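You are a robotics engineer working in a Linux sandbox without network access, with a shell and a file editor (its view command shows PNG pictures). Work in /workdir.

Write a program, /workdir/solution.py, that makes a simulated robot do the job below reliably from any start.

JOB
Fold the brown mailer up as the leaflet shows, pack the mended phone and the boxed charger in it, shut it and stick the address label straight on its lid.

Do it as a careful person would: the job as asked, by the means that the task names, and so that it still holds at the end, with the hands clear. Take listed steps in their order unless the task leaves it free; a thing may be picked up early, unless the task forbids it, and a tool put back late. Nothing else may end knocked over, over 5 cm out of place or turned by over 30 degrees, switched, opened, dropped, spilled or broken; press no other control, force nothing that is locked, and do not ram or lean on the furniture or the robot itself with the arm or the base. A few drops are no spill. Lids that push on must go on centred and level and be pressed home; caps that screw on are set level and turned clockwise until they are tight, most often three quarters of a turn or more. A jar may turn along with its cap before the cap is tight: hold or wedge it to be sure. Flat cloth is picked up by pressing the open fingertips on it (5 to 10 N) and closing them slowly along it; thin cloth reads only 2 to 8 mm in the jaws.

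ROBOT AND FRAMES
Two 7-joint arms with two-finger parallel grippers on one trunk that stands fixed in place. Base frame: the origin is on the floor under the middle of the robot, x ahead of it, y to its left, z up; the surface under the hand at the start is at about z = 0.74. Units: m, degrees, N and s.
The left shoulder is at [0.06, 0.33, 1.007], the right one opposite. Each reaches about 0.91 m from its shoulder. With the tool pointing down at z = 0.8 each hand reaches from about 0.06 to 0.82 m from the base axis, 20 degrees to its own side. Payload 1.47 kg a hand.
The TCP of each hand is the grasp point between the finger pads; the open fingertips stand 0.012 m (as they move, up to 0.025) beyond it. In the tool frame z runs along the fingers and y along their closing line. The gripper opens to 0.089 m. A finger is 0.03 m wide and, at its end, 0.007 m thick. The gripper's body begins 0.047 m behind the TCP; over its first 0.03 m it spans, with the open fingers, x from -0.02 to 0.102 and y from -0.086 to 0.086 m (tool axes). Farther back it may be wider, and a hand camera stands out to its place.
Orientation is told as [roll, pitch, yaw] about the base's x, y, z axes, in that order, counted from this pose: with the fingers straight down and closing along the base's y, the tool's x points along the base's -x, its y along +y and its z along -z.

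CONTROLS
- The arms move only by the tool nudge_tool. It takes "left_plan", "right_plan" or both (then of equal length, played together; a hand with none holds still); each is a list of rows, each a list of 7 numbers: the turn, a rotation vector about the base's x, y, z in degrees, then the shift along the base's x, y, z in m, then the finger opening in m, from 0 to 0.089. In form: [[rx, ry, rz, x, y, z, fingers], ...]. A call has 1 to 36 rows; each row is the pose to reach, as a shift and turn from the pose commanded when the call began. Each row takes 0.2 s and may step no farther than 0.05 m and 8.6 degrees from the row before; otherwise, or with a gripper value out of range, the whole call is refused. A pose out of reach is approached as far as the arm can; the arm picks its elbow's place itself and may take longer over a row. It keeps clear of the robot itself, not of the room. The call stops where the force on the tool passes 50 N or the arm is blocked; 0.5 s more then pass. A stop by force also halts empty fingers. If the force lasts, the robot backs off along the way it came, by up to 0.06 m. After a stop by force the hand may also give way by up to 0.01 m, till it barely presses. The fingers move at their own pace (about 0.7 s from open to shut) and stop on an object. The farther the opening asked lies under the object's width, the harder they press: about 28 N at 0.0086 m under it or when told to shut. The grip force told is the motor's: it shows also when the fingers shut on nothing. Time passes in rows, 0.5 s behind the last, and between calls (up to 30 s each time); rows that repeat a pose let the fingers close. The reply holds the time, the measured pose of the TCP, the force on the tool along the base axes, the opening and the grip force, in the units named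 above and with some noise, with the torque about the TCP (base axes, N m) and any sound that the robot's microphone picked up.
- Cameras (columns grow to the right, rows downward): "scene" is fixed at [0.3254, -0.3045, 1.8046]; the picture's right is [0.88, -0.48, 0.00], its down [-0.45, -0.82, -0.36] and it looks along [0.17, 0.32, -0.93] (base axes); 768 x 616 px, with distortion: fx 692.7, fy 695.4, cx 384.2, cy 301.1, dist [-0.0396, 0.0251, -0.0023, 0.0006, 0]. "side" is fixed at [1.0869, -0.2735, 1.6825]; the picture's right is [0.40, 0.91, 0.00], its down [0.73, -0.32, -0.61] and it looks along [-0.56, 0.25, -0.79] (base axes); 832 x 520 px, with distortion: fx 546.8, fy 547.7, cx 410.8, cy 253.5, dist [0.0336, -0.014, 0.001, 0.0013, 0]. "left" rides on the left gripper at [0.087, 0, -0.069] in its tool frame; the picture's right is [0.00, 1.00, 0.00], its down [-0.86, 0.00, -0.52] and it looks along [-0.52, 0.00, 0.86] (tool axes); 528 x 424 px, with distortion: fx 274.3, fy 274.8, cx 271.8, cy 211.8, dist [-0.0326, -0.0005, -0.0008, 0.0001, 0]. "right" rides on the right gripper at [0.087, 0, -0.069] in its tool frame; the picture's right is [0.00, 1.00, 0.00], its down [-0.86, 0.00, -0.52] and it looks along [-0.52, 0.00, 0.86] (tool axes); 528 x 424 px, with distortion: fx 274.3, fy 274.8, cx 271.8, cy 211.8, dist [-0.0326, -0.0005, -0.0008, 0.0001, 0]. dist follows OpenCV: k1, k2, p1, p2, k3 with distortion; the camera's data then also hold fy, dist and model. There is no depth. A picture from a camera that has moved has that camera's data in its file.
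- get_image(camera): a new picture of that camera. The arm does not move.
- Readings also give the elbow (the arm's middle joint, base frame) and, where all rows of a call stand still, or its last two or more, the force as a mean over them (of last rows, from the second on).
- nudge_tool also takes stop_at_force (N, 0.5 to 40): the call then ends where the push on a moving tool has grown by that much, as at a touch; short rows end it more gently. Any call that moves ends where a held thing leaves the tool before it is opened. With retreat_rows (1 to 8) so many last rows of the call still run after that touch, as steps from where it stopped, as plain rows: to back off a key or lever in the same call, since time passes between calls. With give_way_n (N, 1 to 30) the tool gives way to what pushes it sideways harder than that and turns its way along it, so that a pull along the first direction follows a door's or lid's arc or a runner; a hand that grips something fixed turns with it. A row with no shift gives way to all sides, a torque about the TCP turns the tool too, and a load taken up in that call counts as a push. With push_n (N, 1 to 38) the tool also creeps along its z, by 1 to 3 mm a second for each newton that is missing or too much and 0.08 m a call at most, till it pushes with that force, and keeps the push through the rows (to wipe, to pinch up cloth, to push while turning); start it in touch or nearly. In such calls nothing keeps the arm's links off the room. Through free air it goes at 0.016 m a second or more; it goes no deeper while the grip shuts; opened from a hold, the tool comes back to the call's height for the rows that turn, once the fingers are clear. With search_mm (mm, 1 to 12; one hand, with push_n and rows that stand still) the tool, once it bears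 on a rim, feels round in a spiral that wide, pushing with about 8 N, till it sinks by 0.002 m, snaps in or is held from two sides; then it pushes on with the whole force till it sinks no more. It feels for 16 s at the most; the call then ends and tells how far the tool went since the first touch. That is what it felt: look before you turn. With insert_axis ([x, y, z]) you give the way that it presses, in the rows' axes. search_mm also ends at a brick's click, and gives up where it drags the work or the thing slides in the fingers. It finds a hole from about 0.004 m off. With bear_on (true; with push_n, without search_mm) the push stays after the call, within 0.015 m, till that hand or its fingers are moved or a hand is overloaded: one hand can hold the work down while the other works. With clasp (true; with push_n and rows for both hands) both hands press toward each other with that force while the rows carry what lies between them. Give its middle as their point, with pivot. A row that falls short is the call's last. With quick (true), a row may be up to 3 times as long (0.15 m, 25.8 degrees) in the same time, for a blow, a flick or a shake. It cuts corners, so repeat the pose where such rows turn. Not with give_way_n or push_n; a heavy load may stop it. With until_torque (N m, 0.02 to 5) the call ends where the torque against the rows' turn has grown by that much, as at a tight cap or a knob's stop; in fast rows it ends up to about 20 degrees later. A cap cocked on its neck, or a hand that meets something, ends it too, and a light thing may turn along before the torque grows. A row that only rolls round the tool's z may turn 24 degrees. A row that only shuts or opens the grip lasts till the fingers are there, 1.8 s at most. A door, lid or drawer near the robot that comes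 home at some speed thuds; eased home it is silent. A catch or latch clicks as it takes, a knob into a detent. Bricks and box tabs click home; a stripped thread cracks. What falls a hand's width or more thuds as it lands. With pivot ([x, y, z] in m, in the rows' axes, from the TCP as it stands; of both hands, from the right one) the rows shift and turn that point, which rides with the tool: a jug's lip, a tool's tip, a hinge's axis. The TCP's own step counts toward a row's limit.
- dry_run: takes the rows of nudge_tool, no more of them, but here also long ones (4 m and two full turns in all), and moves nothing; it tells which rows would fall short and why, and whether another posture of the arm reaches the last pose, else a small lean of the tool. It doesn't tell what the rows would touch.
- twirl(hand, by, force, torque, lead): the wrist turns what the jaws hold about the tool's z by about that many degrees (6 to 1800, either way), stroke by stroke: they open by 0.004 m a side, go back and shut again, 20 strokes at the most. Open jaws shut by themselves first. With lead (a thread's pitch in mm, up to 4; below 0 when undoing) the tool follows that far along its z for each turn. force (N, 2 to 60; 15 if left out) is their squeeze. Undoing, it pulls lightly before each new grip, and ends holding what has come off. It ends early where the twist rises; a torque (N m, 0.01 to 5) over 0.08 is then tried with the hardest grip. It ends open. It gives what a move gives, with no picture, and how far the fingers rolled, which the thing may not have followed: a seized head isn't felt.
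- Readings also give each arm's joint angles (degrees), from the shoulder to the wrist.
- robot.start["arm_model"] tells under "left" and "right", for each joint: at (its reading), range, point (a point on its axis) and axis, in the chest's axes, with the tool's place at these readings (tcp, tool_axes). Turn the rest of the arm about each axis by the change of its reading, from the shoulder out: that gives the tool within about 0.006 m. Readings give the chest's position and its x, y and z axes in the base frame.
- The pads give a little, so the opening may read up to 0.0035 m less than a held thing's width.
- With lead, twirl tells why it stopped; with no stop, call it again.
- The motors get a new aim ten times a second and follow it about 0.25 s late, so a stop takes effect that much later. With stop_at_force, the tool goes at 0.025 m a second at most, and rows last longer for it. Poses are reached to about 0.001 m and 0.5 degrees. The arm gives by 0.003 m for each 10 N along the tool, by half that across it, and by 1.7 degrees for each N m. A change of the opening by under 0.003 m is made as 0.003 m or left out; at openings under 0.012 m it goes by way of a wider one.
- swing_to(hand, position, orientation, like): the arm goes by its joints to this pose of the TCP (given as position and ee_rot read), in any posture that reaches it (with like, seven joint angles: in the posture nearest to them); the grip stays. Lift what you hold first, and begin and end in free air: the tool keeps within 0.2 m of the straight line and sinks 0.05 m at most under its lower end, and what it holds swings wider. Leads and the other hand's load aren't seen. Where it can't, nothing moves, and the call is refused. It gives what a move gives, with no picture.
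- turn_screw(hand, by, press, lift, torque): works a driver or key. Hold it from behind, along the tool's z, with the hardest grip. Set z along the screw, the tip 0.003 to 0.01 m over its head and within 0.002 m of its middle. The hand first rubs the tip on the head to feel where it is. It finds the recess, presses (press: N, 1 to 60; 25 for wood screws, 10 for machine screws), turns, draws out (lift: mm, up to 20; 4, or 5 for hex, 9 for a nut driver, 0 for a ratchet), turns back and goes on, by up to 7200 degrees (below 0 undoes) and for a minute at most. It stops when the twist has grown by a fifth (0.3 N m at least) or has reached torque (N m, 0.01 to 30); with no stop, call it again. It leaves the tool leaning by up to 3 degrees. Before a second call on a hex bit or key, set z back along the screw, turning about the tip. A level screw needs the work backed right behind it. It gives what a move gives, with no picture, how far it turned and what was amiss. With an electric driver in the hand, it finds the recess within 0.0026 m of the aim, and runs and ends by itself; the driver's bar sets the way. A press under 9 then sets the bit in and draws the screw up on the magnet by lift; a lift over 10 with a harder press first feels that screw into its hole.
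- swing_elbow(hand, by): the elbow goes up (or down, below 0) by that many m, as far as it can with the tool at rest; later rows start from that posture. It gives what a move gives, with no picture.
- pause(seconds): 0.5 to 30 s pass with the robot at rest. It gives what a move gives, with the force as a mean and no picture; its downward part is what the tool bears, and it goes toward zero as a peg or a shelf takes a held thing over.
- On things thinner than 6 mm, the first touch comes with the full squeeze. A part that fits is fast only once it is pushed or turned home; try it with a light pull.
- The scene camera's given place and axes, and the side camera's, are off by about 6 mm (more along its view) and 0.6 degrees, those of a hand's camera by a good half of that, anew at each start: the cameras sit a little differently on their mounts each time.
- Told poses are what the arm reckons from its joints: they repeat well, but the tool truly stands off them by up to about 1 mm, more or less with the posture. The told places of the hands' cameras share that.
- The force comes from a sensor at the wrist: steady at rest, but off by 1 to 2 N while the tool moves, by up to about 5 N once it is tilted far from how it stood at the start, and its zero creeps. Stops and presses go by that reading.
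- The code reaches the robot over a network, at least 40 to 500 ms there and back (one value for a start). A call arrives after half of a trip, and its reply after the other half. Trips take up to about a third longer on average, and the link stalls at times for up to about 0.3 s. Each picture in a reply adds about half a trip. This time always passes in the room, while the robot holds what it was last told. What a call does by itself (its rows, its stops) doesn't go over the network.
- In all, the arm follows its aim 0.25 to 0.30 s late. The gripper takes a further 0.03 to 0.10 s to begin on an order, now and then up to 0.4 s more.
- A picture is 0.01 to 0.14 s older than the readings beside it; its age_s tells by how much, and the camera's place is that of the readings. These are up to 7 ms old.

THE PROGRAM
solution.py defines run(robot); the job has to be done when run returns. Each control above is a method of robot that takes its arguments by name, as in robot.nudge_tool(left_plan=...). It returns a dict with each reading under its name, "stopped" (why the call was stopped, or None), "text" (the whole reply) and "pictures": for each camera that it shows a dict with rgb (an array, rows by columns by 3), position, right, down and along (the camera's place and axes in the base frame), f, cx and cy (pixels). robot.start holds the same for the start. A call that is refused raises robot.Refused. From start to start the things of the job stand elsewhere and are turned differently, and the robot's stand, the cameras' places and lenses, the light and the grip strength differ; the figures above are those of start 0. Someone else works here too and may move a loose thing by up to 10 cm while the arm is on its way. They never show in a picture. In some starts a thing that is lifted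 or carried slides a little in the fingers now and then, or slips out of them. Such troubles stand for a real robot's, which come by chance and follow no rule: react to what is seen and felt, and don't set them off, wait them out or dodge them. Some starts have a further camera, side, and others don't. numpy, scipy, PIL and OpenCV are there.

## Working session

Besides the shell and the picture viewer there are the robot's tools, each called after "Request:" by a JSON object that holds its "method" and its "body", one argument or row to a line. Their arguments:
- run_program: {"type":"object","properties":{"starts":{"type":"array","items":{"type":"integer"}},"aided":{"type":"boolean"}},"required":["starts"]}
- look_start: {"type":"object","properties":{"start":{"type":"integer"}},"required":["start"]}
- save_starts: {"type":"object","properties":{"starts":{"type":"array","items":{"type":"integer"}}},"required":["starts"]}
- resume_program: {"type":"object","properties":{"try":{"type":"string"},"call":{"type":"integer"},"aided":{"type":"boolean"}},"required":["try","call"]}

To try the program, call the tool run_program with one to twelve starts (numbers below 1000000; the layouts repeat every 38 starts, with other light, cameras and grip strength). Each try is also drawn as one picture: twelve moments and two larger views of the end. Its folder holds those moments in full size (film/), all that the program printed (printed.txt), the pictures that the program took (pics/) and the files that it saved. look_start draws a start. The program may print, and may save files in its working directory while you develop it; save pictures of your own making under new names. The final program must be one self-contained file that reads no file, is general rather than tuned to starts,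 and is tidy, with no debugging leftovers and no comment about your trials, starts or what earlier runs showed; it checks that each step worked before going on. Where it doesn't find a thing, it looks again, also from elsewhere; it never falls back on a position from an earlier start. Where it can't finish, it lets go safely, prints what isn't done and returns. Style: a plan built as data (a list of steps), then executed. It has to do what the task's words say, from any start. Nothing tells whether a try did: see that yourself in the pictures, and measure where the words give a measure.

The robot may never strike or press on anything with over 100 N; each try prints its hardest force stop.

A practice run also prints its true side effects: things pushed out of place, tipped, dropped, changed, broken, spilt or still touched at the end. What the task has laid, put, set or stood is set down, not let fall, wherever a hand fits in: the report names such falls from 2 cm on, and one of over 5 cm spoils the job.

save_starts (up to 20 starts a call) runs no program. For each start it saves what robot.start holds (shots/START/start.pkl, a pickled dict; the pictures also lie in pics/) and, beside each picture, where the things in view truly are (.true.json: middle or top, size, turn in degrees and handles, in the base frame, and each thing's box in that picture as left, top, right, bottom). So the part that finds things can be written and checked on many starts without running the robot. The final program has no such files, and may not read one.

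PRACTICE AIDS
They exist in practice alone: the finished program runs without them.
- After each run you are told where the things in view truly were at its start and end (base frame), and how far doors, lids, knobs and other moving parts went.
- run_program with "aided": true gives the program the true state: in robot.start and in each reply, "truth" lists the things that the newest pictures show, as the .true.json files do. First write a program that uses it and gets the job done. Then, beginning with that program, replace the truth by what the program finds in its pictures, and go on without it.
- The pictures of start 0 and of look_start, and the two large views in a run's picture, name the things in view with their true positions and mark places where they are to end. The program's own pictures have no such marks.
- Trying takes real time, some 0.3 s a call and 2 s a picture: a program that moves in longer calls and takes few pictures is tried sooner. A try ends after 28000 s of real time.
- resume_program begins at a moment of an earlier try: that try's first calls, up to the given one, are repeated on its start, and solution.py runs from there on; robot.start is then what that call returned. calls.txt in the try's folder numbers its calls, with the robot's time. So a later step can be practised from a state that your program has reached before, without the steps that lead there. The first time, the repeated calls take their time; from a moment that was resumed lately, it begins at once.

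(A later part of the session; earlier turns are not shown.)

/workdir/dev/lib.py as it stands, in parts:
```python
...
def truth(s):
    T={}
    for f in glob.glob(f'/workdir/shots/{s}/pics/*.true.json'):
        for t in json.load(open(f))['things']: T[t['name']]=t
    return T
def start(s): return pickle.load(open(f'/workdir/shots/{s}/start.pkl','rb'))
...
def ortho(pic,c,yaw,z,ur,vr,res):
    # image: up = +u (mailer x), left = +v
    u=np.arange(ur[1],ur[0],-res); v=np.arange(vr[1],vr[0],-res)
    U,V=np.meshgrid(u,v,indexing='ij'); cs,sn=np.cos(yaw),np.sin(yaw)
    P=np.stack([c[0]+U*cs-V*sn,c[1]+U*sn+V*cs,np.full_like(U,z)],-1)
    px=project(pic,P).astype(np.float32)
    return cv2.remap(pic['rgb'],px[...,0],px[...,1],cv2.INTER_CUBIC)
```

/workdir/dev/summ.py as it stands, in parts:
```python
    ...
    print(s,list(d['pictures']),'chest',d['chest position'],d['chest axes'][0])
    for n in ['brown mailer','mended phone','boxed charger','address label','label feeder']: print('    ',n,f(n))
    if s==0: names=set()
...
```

View /workdir/start0/pics/000_scene.png

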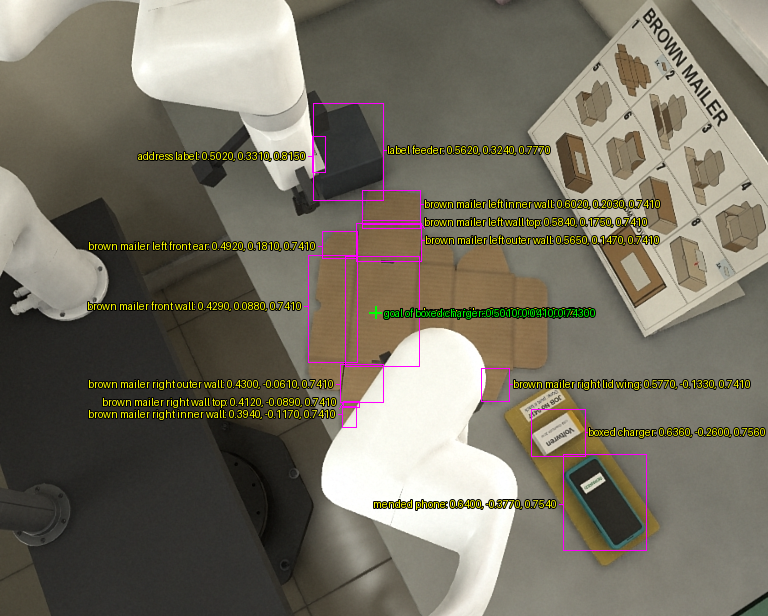

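View /workdir/dev/leaf.png

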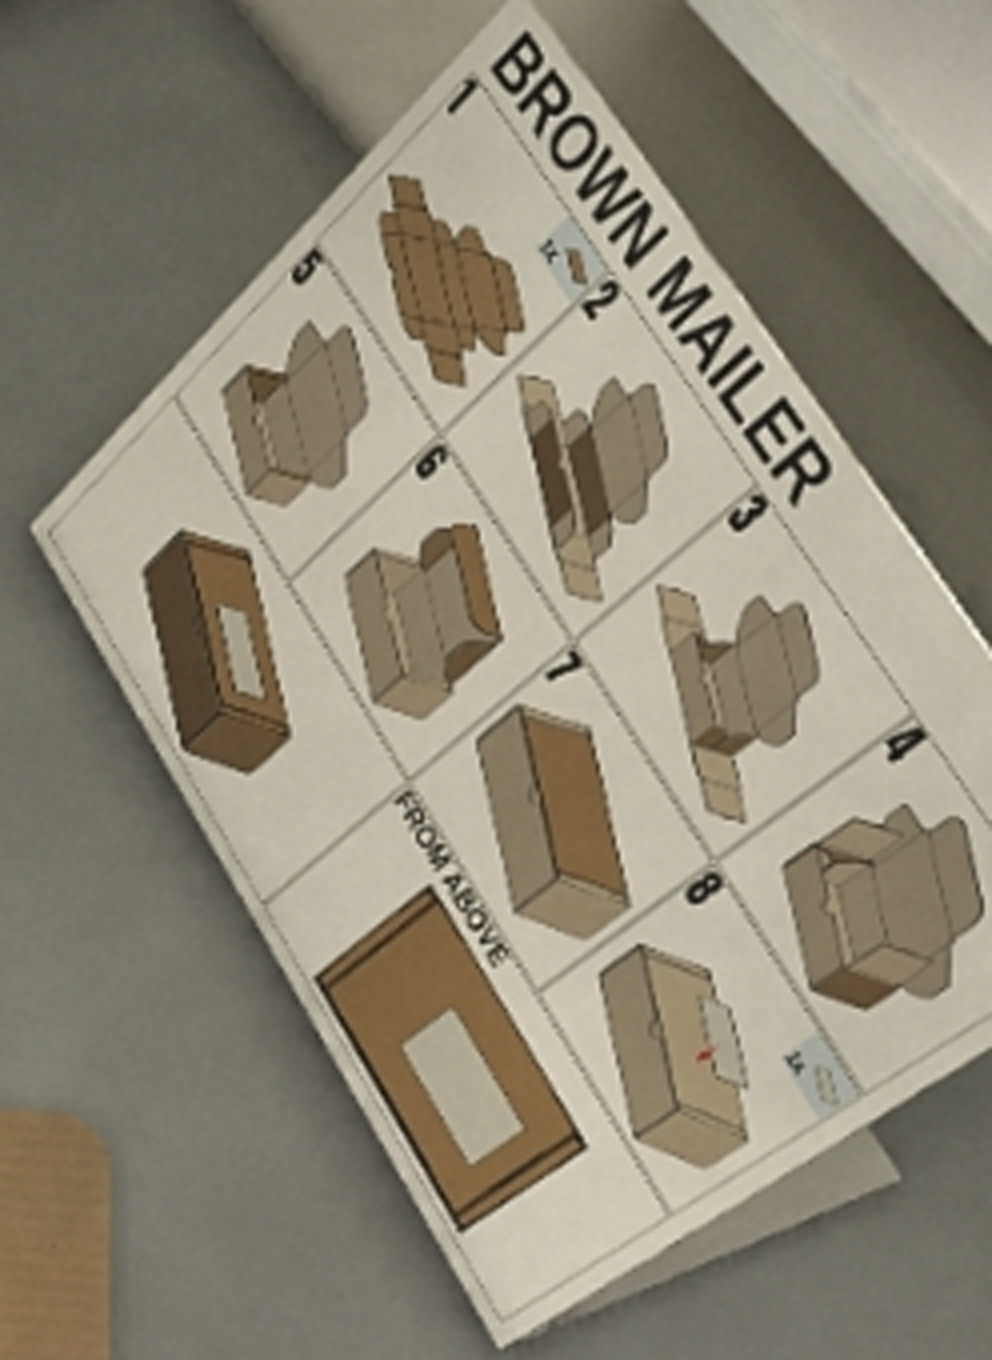

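```bash
cd /workdir; ls runs/017_start5 runs/017_start5/film; cat runs/017_start5/printed.txt; python3 -c "
import json,glob
for f in sorted(glob.glob('shots/5/pics/*.true.json')):
    for t in json.load(open(f))['things']: print(f[-18:],t)
" | grep -v -i "front ear\|back ear" | cut -c1-330 | head -60
```

```text
runs/017_start5:
calls.txt
film
film.png
pics
printed.txt
solution.py

runs/017_start5/film:
00_0s.png
01_6s.png
02_20s.png
03_26s.png
04_39s.png
05_45s.png
06_59s.png
07_66s.png
08_79s.png
09_86s.png
10_113s.png
11_113s.png
drag | l -47.1 0.1 2.5 F3.0 0.3 7.2 o70.7 e0.0 | r -126.8 -371.1 265.7 F0.3 -0.2 -0.1 o0.0 e0.7
  ## dragged [0.5, 0.069, 0.742] -89.0 0 F=0.1 lbe=0.3 lo=0.1
hold | l -1.8 61.1 3.7 F-5.1 2.1 19.2 o0.0 e0.0 | r -154.8 -35.0 55.2 F0.3 0.1 0.3 o0.0 e0.3
-0.03 [-0.8 -0.8 -1. ] 2.7 [0.502, 0.069, 0.741]
-0.027 [-1.2  0.2 -0.5] 4.7 [0.502, 0.069, 0.741]
-0.024 [-0.4 -0.3 -1.4] 6.9 [0.502, 0.069, 0.741]
-0.021 [-2.  -1.6 -2.2] 8.9 [0.503, 0.069, 0.741]
-0.018 [-0.5  0.4 -2.3] 11.2 [0.503, 0.069, 0.741]
-0.014 [-1.8 -1.7 -3.7] 13.9 [0.504, 0.069, 0.741]
-0.008 [-0.9  0.3 -3. ] 18.0 [0.504, 0.069, 0.741]
0.0 [-1.6 -1.3 -3.2] 23.5 [0.504, 0.069, 0.741]
0.01 [-1.4 -0.1 -3.2] 30.8 [0.505, 0.069, 0.741]
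  ## released [0.505, 0.069, 0.741] -89.0 0 F=12.1 lbe=0.3 lo=0.1 ro=0.1 lw=0.1
  note: ['stops so far: 1, the hardest at 50 N']
  stopped: stopped in row 3 (left hand): the force on the tool passed its limit at 50 N (the readings are from after the stop); the commanded pose is now the measured one
  note: ['stops so far: 1, the hardest at 50 N']
  note: ['stops so far: 1, the hardest at 50 N']
  note: ['stops so far: 1, the hardest at 50 N']
45 [-1.4 -1.2 -3.5] 46.3 [0.519, 0.065, 0.743]   note: ['stops so far: 1, the hardest at 50 N']
released 21.7
  note: ['stops so far: 1, the hardest at 50 N']
70 [-2.5 -0.1 -0.6] 62.6 [0.521, 0.065, 0.741]   note: ['stops so far: 1, the hardest at 50 N']
released 10.3
  note: ['stops so far: 1, the hardest at 50 N']
90 [-3.9  0.   2.3] 80.0 [0.522, 0.065, 0.741]   note: ['stops so far: 1, the hardest at 50 N']
released 40.3
  note: ['stops so far: 1, the hardest at 50 N']
110 [-3.   1.3  2.5] 99.8 [0.522, 0.065, 0.741]   note: ['stops so far: 1, the hardest at 50 N']
released 51.3
  note: ['stops so far: 1, the hardest at 50 N']
130 [-2.3  1.6  3.1] 120.2 [0.522, 0.065, 0.741]   note: ['stops so far: 1, the hardest at 50 N']
released 62.9
  note: ['stops so far: 1, the hardest at 50 N']
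150 [-11.4  -5.   19. ] 131.0 [0.524, 0.066, 0.741]   note: ['stops so far: 1, the hardest at 50 N']
released 71.6
  ## 20s later [0.524, 0.066, 0.741] -86.0 0 F=71.5 B=0.1 lbe=0.9 lo=0.2 ro=0.3 rt=-0.1 lw=0.7
000_left.true.json {'name': 'brown mailer', 'centre': [0.543, 0.072, 0.741], 'size': [0.186, 0.103, 0.003], 'yaw': -89.0, 'tilt': 0, 'foot_top_z': [0.74, 0.743], 'box': [151, 163, 279, 225]}
000_left.true.json {'name': 'mended phone', 'centre': [0.687, -0.282, 0.754], 'size': [0.058, 0.128, 0.016], 'yaw': 139.0, 'tilt': 0, 'foot_top_z': [0.746, 0.762], 'box': [-9, 241, 73, 297]}
000_left.true.json {'name': 'brown mailer inside', 'top': [0.547, 0.072, 0.743], 'size': [0.142, 0.076], 'yaw': -89.0}
000_left.true.json {'name': 'boxed charger', 'centre': [0.764, -0.194, 0.756], 'size': [0.07, 0.036, 0.02], 'yaw': 139.0, 'tilt': 0, 'foot_top_z': [0.746, 0.766], 'box': [75, 283, 112, 319]}
000_left.true.json {'name': 'address label', 'centre': [0.672, 0.381, 0.815], 'size': [0.089, 0.046, 0.0], 'yaw': -55.0, 'tilt': 0, 'foot_top_z': [0.815, 0.816], 'box': [422, 271, 450, 297]}
000_left.true.json {'name': 'brown mailer front wall', 'centre': [0.461, 0.071, 0.741], 'moves': 'turns', 'axis': [-0.01, 1.0, 0.0], 'pivot': [0.491, 0.071, 0.741], 'now': 0.0, 'shut_open': [90.0, 0.0], 'box': [142, 120, 278, 166]}
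000_left.true.json {'name': 'brown mailer left outer wall', 'centre': [0.541, 0.196, 0.741], 'moves': 'turns', 'axis': [1.0, 0.01, 0.0], 'pivot': [0.542, 0.165, 0.741], 'now': -0.0, 'shut_open': [90.0, 0.0], 'box': [279, 162, 322, 225]}
000_left.true.json {'name': 'brown mailer left wall top', 'centre': [0.541, 0.229, 0.741], 'moves': 'turns', 'axis': [1.0, 0.01, 0.0], 'pivot': [0.541, 0.226, 0.741], 'now': -0.0, 'shut_open': [90.0, 0.0], 'box': [317, 165, 327, 222]}
000_left.true.json {'name': 'brown mailer left inner wall', 'centre': [0.54, 0.262, 0.741], 'handles': [[0.54, 0.285, 0.741]], 'moves': 'turns', 'axis': [1.0, 0.01, 0.0], 'pivot': [0.541, 0.233, 0.741], 'now': -0.0, 'shut_open': [90.0, 0.0], 'box': [322, 165, 368, 222]}
000_left.true.json {'name': 'brown mailer back wall', 'centre': [0.625, 0.073, 0.741], 'moves': 'turns', 'axis': [0.01, -1.0, 0.0], 'pivot': [0.594, 0.072, 0.741], 'now': -0.0, 'shut_open': [90.0, 0.0], 'box': [167, 224, 278, 255]}
000_left.true.json {'name': 'brown mailer right outer wall', 'centre': [0.544, -0.052, 0.741], 'moves': 'turns', 'axis': [-1.0, -0.01, 0.0], 'pivot': [0.544, -0.022, 0.741], 'now': -0.0, 'shut_open': [90.0, 0.0], 'box': [108, 164, 166, 226]}
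000_left.true.json {'name': 'brown mailer right wall top', 'centre': [0.544, -0.086, 0.741], 'moves': 'turns', 'axis': [-1.0, -0.01, 0.0], 'pivot': [0.544, -0.083, 0.741], 'now': -0.0, 'shut_open': [90.0, 0.0], 'box': [106, 168, 128, 224]}
000_left.true.json {'name': 'brown mailer left lid wing', 'centre': [0.704, 0.178, 0.741], 'handles': [[0.714, 0.2, 0.741]], 'moves': 'turns', 'axis': [1.0, 0.01, 0.0], 'pivot': [0.702, 0.155, 0.741], 'now': 0.0, 'shut_open': [90.0, 0.0], 'box': [273, 255, 302, 292]}
00_right.true.json {'name': 'brown mailer', 'centre': [0.543, 0.072, 0.741], 'size': [0.186, 0.103, 0.003], 'yaw': -89.0, 'tilt': 0, 'foot_top_z': [0.74, 0.743]}
00_right.true.json {'name': 'mended phone', 'centre': [0.687, -0.282, 0.754], 'size': [0.058, 0.128, 0.016], 'yaw': 139.0, 'tilt': 0, 'foot_top_z': [0.746, 0.762], 'box': [457, 232, 523, 290]}
00_right.true.json {'name': 'brown mailer inside', 'top': [0.547, 0.072, 0.743], 'size': [0.142, 0.076], 'yaw': -89.0}
00_right.true.json {'name': 'boxed charger', 'centre': [0.764, -0.194, 0.756], 'size': [0.07, 0.036, 0.02], 'yaw': 139.0, 'tilt': 0, 'foot_top_z': [0.746, 0.766], 'box': [494, 274, 544, 310]}
00_right.true.json {'name': 'address label', 'centre': [0.672, 0.381, 0.815], 'size': [0.089, 0.046, 0.0], 'yaw': -55.0, 'tilt': 0, 'foot_top_z': [0.815, 0.816]}
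00_right.true.json {'name': 'brown mailer front wall', 'centre': [0.461, 0.071, 0.741], 'moves': 'turns', 'axis': [-0.01, 1.0, 0.0], 'pivot': [0.491, 0.071, 0.741], 'now': 0.0, 'shut_open': [90.0, 0.0]}
00_right.true.json {'name': 'brown mailer left outer wall', 'centre': [0.541, 0.196, 0.741], 'moves': 'turns', 'axis': [1.0, 0.01, 0.0], 'pivot': [0.542, 0.165, 0.741], 'now': -0.0, 'shut_open': [90.0, 0.0]}
00_right.true.json {'name': 'brown mailer left wall top', 'centre': [0.541, 0.229, 0.741], 'moves': 'turns', 'axis': [1.0, 0.01, 0.0], 'pivot': [0.541, 0.226, 0.741], 'now': -0.0, 'shut_open': [90.0, 0.0]}
00_right.true.json {'name': 'brown mailer left inner wall', 'centre': [0.54, 0.262, 0.741], 'handles': [[0.54, 0.285, 0.741]], 'moves': 'turns', 'axis': [1.0, 0.01, 0.0], 'pivot': [0.541, 0.233, 0.741], 'now': -0.0, 'shut_open': [90.0, 0.0]}
00_right.true.json {'name': 'brown mailer back wall', 'centre': [0.625, 0.073, 0.741], 'moves': 'turns', 'axis': [0.01, -1.0, 0.0], 'pivot': [0.594, 0.072, 0.741], 'now': -0.0, 'shut_open': [90.0, 0.0]}
00_right.true.json {'name': 'brown mailer right outer wall', 'centre': [0.544, -0.052, 0.741], 'moves': 'turns', 'axis': [-1.0, -0.01, 0.0], 'pivot': [0.544, -0.022, 0.741], 'now': -0.0, 'shut_open': [90.0, 0.0]}
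00_right.true.json {'name': 'brown mailer right wall top', 'centre': [0.544, -0.086, 0.741], 'moves': 'turns', 'axis': [-1.0, -0.01, 0.0], 'pivot': [0.544, -0.083, 0.741], 'now': -0.0, 'shut_open': [90.0, 0.0]}
00_right.true.json {'name': 'brown mailer left lid wing', 'centre': [0.704, 0.178, 0.741], 'handles': [[0.714, 0.2, 0.741]], 'moves': 'turns', 'axis': [1.0, 0.01, 0.0], 'pivot': [0.702, 0.155, 0.741], 'now': 0.0, 'shut_open': [90.0, 0.0]}
00_scene.true.json {'name': 'brown mailer', 'centre': [0.543, 0.072, 0.741], 'size': [0.186, 0.103, 0.003], 'yaw': -89.0, 'tilt': 0, 'foot_top_z': [0.74, 0.743], 'box': [279, 283, 367, 391]}
00_scene.true.json {'name': 'mended phone', 'centre': [0.687, -0.282, 0.754], 'size': [0.058, 0.128, 0.016], 'yaw': 139.0, 'tilt': 0, 'foot_top_z': [0.746, 0.762], 'box': [448, 447, 503, 531]}
00_scene.true.json {'name': 'brown mailer inside', 'top': [0.547, 0.072, 0.743], 'size': [0.142, 0.076], 'yaw': -89.0}
00_scene.true.json {'name': 'boxed charger', 'centre': [0.764, -0.194, 0.756], 'size': [0.07, 0.036, 0.02], 'yaw': 139.0, 'tilt': 0, 'foot_top_z': [0.746, 0.766], 'box': [472, 405, 519, 440]}
00_scene.true.json {'name': 'address label', 'centre': [0.672, 0.381, 0.815], 'size': [0.089, 0.046, 0.0], 'yaw': -55.0, 'tilt': 0, 'foot_top_z': [0.815, 0.816], 'box': [304, 142, 355, 179]}
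00_scene.true.json {'name': 'brown mailer front wall', 'centre': [0.461, 0.071, 0.741], 'moves': 'turns', 'axis': [-0.01, 1.0, 0.0], 'pivot': [0.491, 0.071, 0.741], 'now': 0.0, 'shut_open': [90.0, 0.0], 'box': [249, 304, 313, 402]}
00_scene.true.json {'name': 'brown mailer left outer wall', 'centre': [0.541, 0.196, 0.741], 'moves': 'turns', 'axis': [1.0, 0.01, 0.0], 'pivot': [0.542, 0.165, 0.741], 'now': -0.0, 'shut_open': [90.0, 0.0], 'box': [269, 257, 331, 302]}
00_scene.true.json {'name': 'brown mailer left wall top', 'centre': [0.541, 0.229, 0.741], 'moves': 'turns', 'axis': [1.0, 0.01, 0.0], 'pivot': [0.541, 0.226, 0.741], 'now': -0.0, 'shut_open': [90.0, 0.0], 'box': [270, 255, 319, 275]}
00_scene.true.json {'name': 'brown mailer left inner wall', 'centre': [0.54, 0.262, 0.741], 'handles': [[0.54, 0.285, 0.741]], 'moves': 'turns', 'axis': [1.0, 0.01, 0.0], 'pivot': [0.541, 0.233, 0.741], 'now': -0.0, 'shut_open': [90.0, 0.0], 'box': [261, 231, 318, 272]}
00_scene.true.json {'name': 'brown mailer back wall', 'centre': [0.625, 0.073, 0.741], 'moves': 'turns', 'axis': [0.01, -1.0, 0.0], 'pivot': [0.594, 0.072, 0.741], 'now': -0.0, 'shut_open': [90.0, 0.0], 'box': [332, 274, 399, 369]}
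00_scene.true.json {'name': 'brown mailer right outer wall', 'centre': [0.544, -0.052, 0.741], 'moves': 'turns', 'axis': [-1.0, -0.01, 0.0], 'pivot': [0.544, -0.022, 0.741], 'now': -0.0, 'shut_open': [90.0, 0.0], 'box': [313, 370, 381, 423]}
00_scene.true.json {'name': 'brown mailer right wall top', 'centre': [0.544, -0.086, 0.741], 'moves': 'turns', 'axis': [-1.0, -0.01, 0.0], 'pivot': [0.544, -0.083, 0.741], 'now': -0.0, 'shut_open': [90.0, 0.0], 'box': [326, 401, 380, 425]}
00_scene.true.json {'name': 'brown mailer left lid wing', 'centre': [0.704, 0.178, 0.741], 'handles': [[0.714, 0.2, 0.741]], 'moves': 'turns', 'axis': [1.0, 0.01, 0.0], 'pivot': [0.702, 0.155, 0.741], 'now': 0.0, 'shut_open': [90.0, 0.0], 'box': [363, 243, 408, 277]}
000_side.true.json {'name': 'brown mailer', 'centre': [0.543, 0.072, 0.741], 'size': [0.186, 0.103, 0.003], 'yaw': -89.0, 'tilt': 0, 'foot_top_z': [0.74, 0.743], 'box': [444, 263, 525, 360]}
000_side.true.json {'name': 'mended phone', 'centre': [0.687, -0.282, 0.754], 'size': [0.058, 0.128, 0.016], 'yaw': 139.0, 'tilt': 0, 'foot_top_z': [0.746, 0.762], 'box': [448, 140, 506, 177]}
000_side.true.json {'name': 'brown mailer inside', 'top': [0.547, 0.072, 0.743], 'size': [0.142, 0.076], 'yaw': -89.0}
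000_side.true.json {'name': 'boxed charger', 'centre': [0.764, -0.194, 0.756], 'size': [0.07, 0.036, 0.02], 'yaw': 139.0, 'tilt': 0, 'foot_top_z': [0.746, 0.766], 'box': [418, 159, 447, 191]}
000_side.true.json {'name': 'address label', 'centre': [0.672, 0.381, 0.815], 'size': [0.089, 0.046, 0.0], 'yaw': -55.0, 'tilt': 0, 'foot_top_z': [0.815, 0.816], 'box': [337, 390, 373, 450]}
000_side.true.json {'name': 'brown mailer front wall', 'centre': [0.461, 0.071, 0.741], 'moves': 'turns', 'axis': [-0.01, 1.0, 0.0], 'pivot': [0.491, 0.071, 0.741], 'now': 0.0, 'shut_open': [90.0, 0.0], 'box': [497, 281, 553, 371]}
000_side.true.json {'name': 'brown mailer left outer wall', 'centre': [0.541, 0.196, 0.741], 'moves': 'turns', 'axis': [1.0, 0.01, 0.0], 'pivot': [0.542, 0.165, 0.741], 'now': -0.0, 'shut_open': [90.0, 0.0], 'box': [433, 340, 497, 391]}
000_side.true.json {'name': 'brown mailer left wall top', 'centre': [0.541, 0.229, 0.741], 'moves': 'turns', 'axis': [1.0, 0.01, 0.0], 'pivot': [0.541, 0.226, 0.741], 'now': -0.0, 'shut_open': [90.0, 0.0], 'box': [434, 369, 485, 392]}
000_side.true.json {'name': 'brown mailer left inner wall', 'centre': [0.54, 0.262, 0.741], 'handles': [[0.54, 0.285, 0.741]], 'moves': 'turns', 'axis': [1.0, 0.01, 0.0], 'pivot': [0.541, 0.233, 0.741], 'now': -0.0, 'shut_open': [90.0, 0.0], 'box': [423, 372, 484, 423]}
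000_side.true.json {'name': 'brown mailer back wall', 'centre': [0.625, 0.073, 0.741], 'moves': 'turns', 'axis': [0.01, -1.0, 0.0], 'pivot': [0.594, 0.072, 0.741], 'now': -0.0, 'shut_open': [90.0, 0.0], 'box': [416, 254, 476, 339]}
000_side.true.json {'name': 'brown mailer right outer wall', 'centre': [0.544, -0.052, 0.741], 'moves': 'turns', 'axis': [-1.0, -0.01, 0.0], 'pivot': [0.544, -0.022, 0.741], 'now': -0.0, 'shut_open': [90.0, 0.0], 'box': [476, 240, 533, 279]}
000_side.true.json {'name': 'brown mailer right wall top', 'centre': [0.544, -0.086, 0.741], 'moves': 'turns', 'axis': [-1.0, -0.01, 0.0], 'pivot': [0.544, -0.083, 0.741], 'now': -0.0, 'shut_open': [90.0, 0.0], 'box': [487, 238, 532, 255]}
000_side.true.json {'name': 'brown mailer left lid wing', 'centre': [0.704, 0.178, 0.741], 'handles': [[0.714, 0.2, 0.741]], 'moves': 'turns', 'axis': [1.0, 0.01, 0.0], 'pivot': [0.702, 0.155, 0.741], 'now': 0.0, 'shut_open': [90.0, 0.0], 'box': [372, 308, 417, 340]}
```

```bash
cd /workdir; cat dev/geo.py | head -60; cat dev/o2.py; python3 - <<'E'
import sys; sys.path.insert(0,'dev')
from lib import *
s=start(5); print(s.keys()); import pprint
pprint.pprint(s['arm_model'],width=200,compact=True)
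print(s['text'])
E
```

```text
import json,glob,pickle,numpy as np
from collections import defaultdict
acc=defaultdict(list)
for s in range(38):
    T={}
    for f in glob.glob(f'shots/{s}/pics/*.true.json'):
        for t in json.load(open(f))['things']: T[t['name']]=t
    m=T['brown mailer']
    # refine yaw from pivots
    a=np.array(T['brown mailer left inner wall']['pivot']) if 'brown mailer left inner wall' in T else None
    b=np.array(T['brown mailer right inner wall']['pivot']) if 'brown mailer right inner wall' in T else None
    if a is None or b is None: continue
    y=(a-b); y[2]=0; y/=np.linalg.norm(y); x=np.array([y[1],-y[0],0]); R=np.array([x,y,[0,0,1]])
    c=np.array(m['centre']); c[2]=0.74
    for n,t in T.items():
        if n.startswith('brown'):
            for k in ['centre','pivot','top']:
                if k in t: acc[n,k].append(R@(np.array(t[k])-c))
            if 'handles' in t: acc[n,'handle'].append(R@(np.array(t['handles'][0])-c))
            if 'axis' in t: acc[n,'axis'].append(R@np.array(t['axis'])/1000); acc[n,'so'].append(np.array(t['shut_open']+[t['now']])/1000)
    if 'yellow job board' in T: yb=T['yellow job board']
for k in sorted(acc): print(k,len(acc[k]),np.round(np.mean(acc[k],0)*1000,1),np.round(np.std(acc[k],0)*1000,1))
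print(yb)
import sys; sys.path.insert(0,'dev')
from lib import *
ims=[]
for s in range(38):
    T=truth(s);d=start(s)
    im=ortho(d['pictures']['scene'],[0,0],0,0.74,(0.2,1.15),(-0.7,0.7),0.004).copy()
    for x in np.arange(0.3,1.11,0.1): r=int((1.15-x)/0.004); cv2.line(im,(0,r),(12,r),(255,0,0),1)
    cv2.putText(im,str(s),(14,20),0,0.6,(255,255,0),2)
    ims.append(im)
ims+=[ims[0]*0]*2
cv2.imwrite('dev/m.png',np.vstack([np.hstack(ims[i*5:i*5+5]) for i in range(8)])[:,:,::-1])
dict_keys(['stopped', 'text', 'clock', 'left_position', 'left_ee_rot', 'left_ft_force', 'left_ft_torque', 'left_opening', 'left_finger_force', 'left_joint angles', 'left_elbow', 'right_position', 'right_ee_rot', 'right_ft_force', 'right_ft_torque', 'right_opening', 'right_finger_force', 'right_joint angles', 'right_elbow', 'chest position', 'chest axes', 'pictures', 'arm_model'])
{'left': {'at': [40.02, -13.32, -13.68, 117.51, -3.23, 75.45, -152.52],
          'axis': [[0.0, 0.0, -1.0], [0.6431, 0.7658, 0.0], [0.1764, -0.1481, -0.9731], [0.4486, 0.8921, -0.0545], [-0.8586, 0.447, 0.251], [0.4618, 0.887, 0.0], [-0.0001, 0.0001, 1.0]],
          'point': [[0.06, 0.33, 0.0], [0.06, 0.33, 0.0], [0.0083, 0.3734, 0.2851], [0.0543, 0.351, 0.2969], [0.3676, 0.1928, 0.2858], [0.3676, 0.1928, 0.2858], [0.435, 0.1577, 0.1888]],
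          'range': [[-175.0, 175.0], [-116.0, 118.0], [-175.0, 175.0], [-3.0, 181.0], [-175.0, 175.0], [-95.0, 178.0], [-175.0, 175.0]],
          'slides': [False, False, False, False, False, False, False],
          'tcp': [0.4351, 0.1577, 0.039],
          'tool_axes': [[-1.0, 0.0004, -0.0001], [0.0004, 1.0, -0.0001], [0.0001, -0.0001, -1.0]]},
 'right': {'at': [-13.29, 8.3, -30.28, 95.51, 4.27, 77.35, 135.74],
           'axis': [[0.0, 0.0, 1.0], [0.2299, 0.9732, 0.0], [0.1405, -0.0332, 0.9895], [0.6841, 0.7258, -0.0728], [0.699, -0.6808, -0.2191], [0.6977, 0.7164, -0.0001], [-0.0001, -0.0001, -1.0]],
           'point': [[0.06, -0.33, 0.0], [0.06, -0.33, 0.0], [0.1012, -0.3397, 0.2899], [0.1387, -0.3758, 0.2834], [0.3943, -0.6166, 0.2838], [0.3943, -0.6166, 0.2838], [0.4487, -0.6697, 0.1868]],
           'range': [[-175.0, 175.0], [-116.0, 118.0], [-175.0, 175.0], [-3.0, 181.0], [-175.0, 175.0], [-95.0, 178.0], [-175.0, 175.0]],
           'slides': [False, False, False, False, False, False, False],
           'tcp': [0.4487, -0.6697, 0.037],
           'tool_axes': [[-1.0, -0.0002, 0.0001], [-0.0002, 1.0, -0.0001], [-0.0001, -0.0001, -1.0]]}}
clock: 0.0
left_position: [0.4351, 0.1576, 1.046]
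left_ee_rot: [0.0, 0.0, 0.0]
left_ft_force: [0.0, 0.0, 0.0]
left_ft_torque: [0.0, 0.0, 0.0]
left_opening: 0.0889
left_finger_force: 0.0
left_joint angles: [40.0, -13.3, -13.7, 117.5, -3.2, 75.5, -152.5]
left_elbow: [0.054, 0.3511, 1.304]
right_position: [0.4488, -0.6698, 1.0441]
right_ee_rot: [0.0, 0.0, 0.0]
right_ft_force: [0.0, 0.0, 0.0]
right_ft_torque: [0.0, 0.0, 0.0]
right_opening: 0.0889
right_finger_force: 0.0
right_joint angles: [-13.3, 8.3, -30.3, 95.5, 4.3, 77.3, 135.7]
right_elbow: [0.139, -0.3762, 1.2898]
chest position: [-0.0001, -0.0001, 1.0069]
chest axes: [[1.0, 0.0, 0.0], [0.0, 1.0, 0.0], [0.0, 0.0, 1.0]]
```

```bash
cd /workdir; cat > dev/edge0.py <<'E'
import sys; sys.path.insert(0,'dev')
from lib import *
out={}
for s in range(38):
    T=truth(s);d=start(s); m=T['brown mailer']; cx=m['centre'][0]
    res=[]
    for cam in('scene','side','left','right'):
        im=ortho(d['pictures'][cam],[0,0],0,0.74,(0.1,0.6),(-0.6,0.6),0.002).astype(np.float32)
        lab=np.log(im+8); g=np.abs(lab[:-3]-lab[3:]).sum(2); valid=(im[:-3].sum(2)>0)&(im[3:].sum(2)>0)
        sc=(np.minimum(g,0.6)*valid).sum(1)/(valid.sum(1)+50)
        x=0.6-(np.arange(len(sc))+1.5)*0.002
        ok=(x>0.2)&(x<cx-0.08)
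        i=np.argmax(sc*ok); res.append(round(x[i],3))
    print(s,res,'blank',m['centre'][:2],round(m['yaw']+90), 'gap',round(cx-np.median(res),3))
    out[s]=float(np.median(res))
json.dump(out,open('dev/edges.json','w'))
E
python3 dev/edge0.py
```

```text
0 [np.float64(0.343), np.float64(0.323), np.float64(0.331), np.float64(0.333)] blank [0.498, 0.043] -33 gap 0.166
1 [np.float64(0.377), np.float64(0.387), np.float64(0.381), np.float64(0.385)] blank [0.581, -0.116] 49 gap 0.198
2 [np.float64(0.299), np.float64(0.419), np.float64(0.425), np.float64(0.417)] blank [0.588, -0.024] -61 gap 0.17
3 [np.float64(0.335), np.float64(0.343), np.float64(0.327), np.float64(0.329)] blank [0.496, -0.091] 32 gap 0.164
4 [np.float64(0.291), np.float64(0.429), np.float64(0.429), np.float64(0.431)] blank [0.606, 0.095] -31 gap 0.177
5 [np.float64(0.443), np.float64(0.329), np.float64(0.431), np.float64(0.429)] blank [0.543, 0.072] 1 gap 0.113
6 [np.float64(0.381), np.float64(0.375), np.float64(0.373), np.float64(0.377)] blank [0.564, -0.069] -27 gap 0.188
7 [np.float64(0.223), np.float64(0.319), np.float64(0.335), np.float64(0.205)] blank [0.442, -0.085] -27 gap 0.171
8 [np.float64(0.447), np.float64(0.433), np.float64(0.433), np.float64(0.427)] blank [0.587, -0.094] 27 gap 0.154
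9 [np.float64(0.275), np.float64(0.279), np.float64(0.315), np.float64(0.201)] blank [0.434, 0.051] -26 gap 0.157
10 [np.float64(0.321), np.float64(0.331), np.float64(0.327), np.float64(0.331)] blank [0.484, 0.085] 11 gap 0.155
11 [np.float64(0.387), np.float64(0.231), np.float64(0.377), np.float64(0.385)] blank [0.591, 0.041] -3 gap 0.21
12 [np.float64(0.473), np.float64(0.487), np.float64(0.465), np.float64(0.485)] blank [0.586, -0.029] 4 gap 0.107
13 [np.float64(0.383), np.float64(0.381), np.float64(0.383), np.float64(0.201)] blank [0.539, 0.048] -21 gap 0.157
14 [np.float64(0.283), np.float64(0.379), np.float64(0.381), np.float64(0.371)] blank [0.539, 0.024] 13 gap 0.164
15 [np.float64(0.427), np.float64(0.443), np.float64(0.429), np.float64(0.433)] blank [0.577, 0.141] 28 gap 0.146
16 [np.float64(0.329), np.float64(0.333), np.float64(0.201), np.float64(0.333)] blank [0.535, 0.082] 28 gap 0.204
17 [np.float64(0.477), np.float64(0.487), np.float64(0.473), np.float64(0.479)] blank [0.605, 0.068] 24 gap 0.127
18 [np.float64(0.275), np.float64(0.279), np.float64(0.235), np.float64(0.317)] blank [0.443, 0.164] -25 gap 0.166
19 [np.float64(0.381), np.float64(0.381), np.float64(0.369), np.float64(0.377)] blank [0.496, 0.056] 3 gap 0.117
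20 [np.float64(0.277), np.float64(0.287), np.float64(0.323), np.float64(0.293)] blank [0.434, -0.06] 45 gap 0.144
21 [np.float64(0.283), np.float64(0.277), np.float64(0.311), np.float64(0.283)] blank [0.427, 0.02] -4 gap 0.144
22 [np.float64(0.213), np.float64(0.267), np.float64(0.277), np.float64(0.341)] blank [0.462, -0.033] -48 gap 0.19
23 [np.float64(0.415), np.float64(0.415), np.float64(0.431), np.float64(0.273)] blank [0.529, -0.036] -17 gap 0.114
24 [np.float64(0.367), np.float64(0.393), np.float64(0.383), np.float64(0.379)] blank [0.568, 0.057] 53 gap 0.187
25 [np.float64(0.283), np.float64(0.283), np.float64(0.283), np.float64(0.297)] blank [0.415, 0.089] -4 gap 0.132
26 [np.float64(0.325), np.float64(0.335), np.float64(0.337), np.float64(0.327)] blank [0.457, -0.086] 5 gap 0.126
27 [np.float64(0.423), np.float64(0.207), np.float64(0.429), np.float64(0.429)] blank [0.55, -0.08] -10 gap 0.124
28 [np.float64(0.267), np.float64(0.271), np.float64(0.311), np.float64(0.309)] blank [0.41, 0.103] -14 gap 0.12
29 [np.float64(0.375), np.float64(0.381), np.float64(0.373), np.float64(0.371)] blank [0.535, 0.073] -55 gap 0.161
30 [np.float64(0.291), np.float64(0.281), np.float64(0.337), np.float64(0.329)] blank [0.44, -0.139] -12 gap 0.13
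31 [np.float64(0.275), np.float64(0.387), np.float64(0.379), np.float64(0.381)] blank [0.491, 0.038] -14 gap 0.111
32 [np.float64(0.209), np.float64(0.329), np.float64(0.327), np.float64(0.329)] blank [0.457, -0.069] -22 gap 0.129
33 [np.float64(0.293), np.float64(0.421), np.float64(0.427), np.float64(0.427)] blank [0.575, 0.009] -2 gap 0.151
34 [np.float64(0.277), np.float64(0.211), np.float64(0.333), np.float64(0.333)] blank [0.473, -0.09] -24 gap 0.168
35 [np.float64(0.215), np.float64(0.323), np.float64(0.337), np.float64(0.331)] blank [0.47, -0.069] 37 gap 0.143
36 [np.float64(0.379), np.float64(0.381), np.float64(0.379), np.float64(0.375)] blank [0.593, 0.046] -32 gap 0.214
37 [np.float64(0.201), np.float64(0.379), np.float64(0.387), np.float64(0.383)] blank [0.59, -0.112] -18 gap 0.209
```

```bash
cd /workdir; cat > dev/lay.py <<'E'
import sys; sys.path.insert(0,'dev')
from lib import *
E=json.load(open('dev/edges.json')); E={int(k):0.28+0.05*round((v-0.28)/0.05) for k,v in E.items()}
for s in (9,18,20,28,30): E[s]=0.28
def rect(c,size,yaw):
    a=np.radians(yaw); R=np.array([[np.cos(a),-np.sin(a)],[np.sin(a),np.cos(a)]])
    return np.array(c[:2])+np.array([[1,1],[1,-1],[-1,-1],[-1,1]])*np.array(size[:2])/2@R.T
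half=np.array([[-112.5,0],[-112.5,113],[-100,135],[-54,135],[-54,93],[-51.5,93],[-51.5,161],[-46,161],[-46,221],[46,221],[46,161],[51.5,161],[51.5,93],[54,93],[54,135],[100,135],[112,113],[112,84],[150,125],[180,136],[212,136],[212,77],[267,77],[267,0]])/1000
OUT=np.vstack([half,half[::-1]*[1,-1]])
def blank(x,y,yaw):
    a=np.radians(yaw); R=np.array([[np.cos(a),-np.sin(a)],[np.sin(a),np.cos(a)]]); return OUT@R.T+[x,y]
if __name__=='__main__':
  ims=[]
  for s in range(38):
    T=truth(s); m=T['brown mailer']; im=np.full((260,400,3),255,np.uint8)
    px=lambda P:np.stack([200-P[:,1]/0.003,260-(P[:,0]-0.15)/0.003],1).astype(np.int32)
    cv2.polylines(im,[px(blank(*m['centre'][:2],m['yaw']+90))],True,(0,80,160),1)
    ys=[]
    for n,col in(('label feeder',(0,0,0)),('yellow job board',(0,180,200)),('address label',(0,0,255)),('mended phone',(160,160,0)),('boxed charger',(0,120,255))):
        if n in T:
            P=rect(T[n]['centre'],T[n]['size'],T[n]['yaw']); cv2.polylines(im,[px(P)],True,col,1)
            if n in('label feeder','yellow job board','address label'): ys.append((n[:6],np.round([P[:,0].min()-E[s],P[:,0].max()-E[s],P[:,1].min(),P[:,1].max()],2).tolist()))
    cv2.polylines(im,[px(np.array([[E[s],-1],[E[s],1]]))],False,(100,100,100),1)
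    cv2.putText(im,str(s),(4,20),0,0.6,(255,0,0),2); cv2.rectangle(im,(0,0),(399,259),(200,200,200))
    print(s,round(E[s],2),m['centre'][1],ys)
    ims.append(im)
  ims+=[ims[0]*0]*2
  cv2.imwrite('dev/m.png',np.vstack([np.hstack(ims[i*5:i*5+5]) for i in range(8)]))
E
python3 dev/lay.py; python3 -c "
import sys; sys.path.insert(0,'dev')
from lib import *
print([k for k in truth(3)]); print(truth(3).get('label feeder'),truth(3).get('yellow job board'))"
```

```text
0 0.33 0.043 [('label ', [0.17, 0.3, 0.26, 0.39]), ('addres', [0.14, 0.2, 0.28, 0.38])]
1 0.38 -0.116 [('label ', [0.21, 0.37, 0.12, 0.28]), ('addres', [0.19, 0.28, 0.12, 0.22])]
2 0.43 -0.024 [('label ', [0.16, 0.29, 0.22, 0.35]), ('addres', [0.14, 0.19, 0.23, 0.33])]
3 0.33 -0.091 [('yellow', [0.13, 0.41, -0.57, -0.35]), ('addres', [0.13, 0.22, 0.15, 0.25])]
4 0.43 0.095 [('label ', [0.23, 0.39, 0.35, 0.51]), ('addres', [0.21, 0.3, 0.35, 0.45])]
5 0.43 0.072 [('addres', [0.2, 0.29, 0.33, 0.43])]
6 0.38 -0.069 [('addres', [0.16, 0.24, 0.21, 0.31])]
7 0.28 -0.085 [('yellow', [0.17, 0.45, -0.5, -0.32]), ('addres', [0.2, 0.25, 0.18, 0.27])]
8 0.43 -0.094 [('yellow', [0.21, 0.45, -0.55, -0.28]), ('addres', [0.21, 0.3, 0.18, 0.28])]
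9 0.28 0.051 [('yellow', [0.12, 0.33, -0.47, -0.19]), ('addres', [0.12, 0.19, 0.35, 0.45])]
10 0.33 0.085 [('yellow', [0.18, 0.29, -0.41, -0.15]), ('addres', [0.13, 0.22, 0.3, 0.4])]
11 0.38 0.041 [('label ', [0.17, 0.33, 0.26, 0.43]), ('yellow', [0.07, 0.35, -0.35, -0.19]), ('addres', [0.16, 0.24, 0.26, 0.36])]
12 0.48 -0.029 [('addres', [0.22, 0.3, 0.24, 0.34])]
13 0.38 0.048 [('yellow', [0.2, 0.48, -0.43, -0.26]), ('addres', [0.19, 0.26, 0.26, 0.36])]
14 0.38 0.024 [('label ', [0.2, 0.32, 0.21, 0.34]), ('addres', [0.18, 0.22, 0.23, 0.32])]
15 0.43 0.141 [('addres', [0.17, 0.23, 0.37, 0.47])]
16 0.33 0.082 [('label ', [0.1, 0.23, 0.32, 0.46]), ('addres', [0.08, 0.14, 0.34, 0.43])]
17 0.48 0.068 [('addres', [0.16, 0.22, 0.34, 0.44])]
18 0.28 0.164 [('label ', [0.24, 0.38, 0.35, 0.5]), ('addres', [0.22, 0.29, 0.39, 0.49])]
19 0.38 0.056 [('addres', [0.16, 0.22, 0.28, 0.38])]
20 0.28 -0.06 [('label ', [0.11, 0.28, 0.18, 0.35]), ('yellow', [0.12, 0.38, -0.42, -0.3]), ('addres', [0.1, 0.19, 0.18, 0.28])]
21 0.28 0.02 [('label ', [0.17, 0.34, 0.23, 0.4]), ('addres', [0.16, 0.25, 0.3, 0.4])]
22 0.28 -0.033 [('yellow', [0.21, 0.48, -0.48, -0.27]), ('addres', [0.19, 0.25, 0.22, 0.31])]
23 0.43 -0.036 [('label ', [0.11, 0.24, 0.22, 0.35]), ('addres', [0.09, 0.15, 0.23, 0.32])]
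24 0.38 0.057 [('addres', [0.12, 0.19, 0.35, 0.45])]
25 0.28 0.089 [('yellow', [0.05, 0.31, -0.46, -0.21]), ('addres', [0.17, 0.25, 0.3, 0.4])]
26 0.33 -0.086 [('label ', [0.19, 0.36, 0.12, 0.28]), ('addres', [0.18, 0.27, 0.12, 0.22])]
27 0.43 -0.08 [('yellow', [0.09, 0.2, -0.57, -0.31]), ('addres', [0.16, 0.25, 0.2, 0.3])]
28 0.28 0.103 [('addres', [0.21, 0.26, 0.34, 0.43])]
29 0.38 0.073 [('label ', [0.13, 0.25, 0.31, 0.43]), ('addres', [0.1, 0.16, 0.33, 0.42])]
30 0.28 -0.139 [('label ', [0.15, 0.28, 0.16, 0.29]), ('addres', [0.13, 0.19, 0.19, 0.28])]
31 0.38 0.038 [('yellow', [0.08, 0.36, -0.43, -0.22]), ('addres', [0.16, 0.24, 0.26, 0.36])]
32 0.33 -0.069 [('addres', [0.16, 0.25, 0.21, 0.31])]
33 0.43 0.009 [('label ', [0.1, 0.26, 0.26, 0.43]), ('addres', [0.09, 0.17, 0.33, 0.43])]
34 0.33 -0.09 [('yellow', [-0.05, 0.11, -0.57, -0.29]), ('addres', [0.01, 0.09, 0.2, 0.29])]
35 0.33 -0.069 [('addres', [0.21, 0.28, 0.25, 0.35])]
36 0.38 0.046 [('addres', [0.22, 0.28, 0.31, 0.4])]
37 0.38 -0.112 [('label ', [0.21, 0.33, 0.14, 0.26]), ('addres', [0.19, 0.23, 0.15, 0.24])]
['brown mailer', 'mended phone', 'brown mailer inside', 'boxed charger', 'address label', 'brown mailer left outer wall', 'brown mailer left back ear', 'brown mailer left wall top', 'brown mailer left inner wall', 'brown mailer left front ear', 'brown mailer back wall', 'yellow job board', 'brown mailer front wall', 'brown mailer left lid wing', 'brown mailer lid', 'brown mailer right front ear']
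None {'name': 'yellow job board', 'centre': [0.6, -0.463, 0.743], 'size': [0.106, 0.26, 0.006], 'yaw': -120.0, 'tilt': 0, 'foot_top_z': [0.74, 0.746], 'box': [-9, 126, 48, 263]}
```

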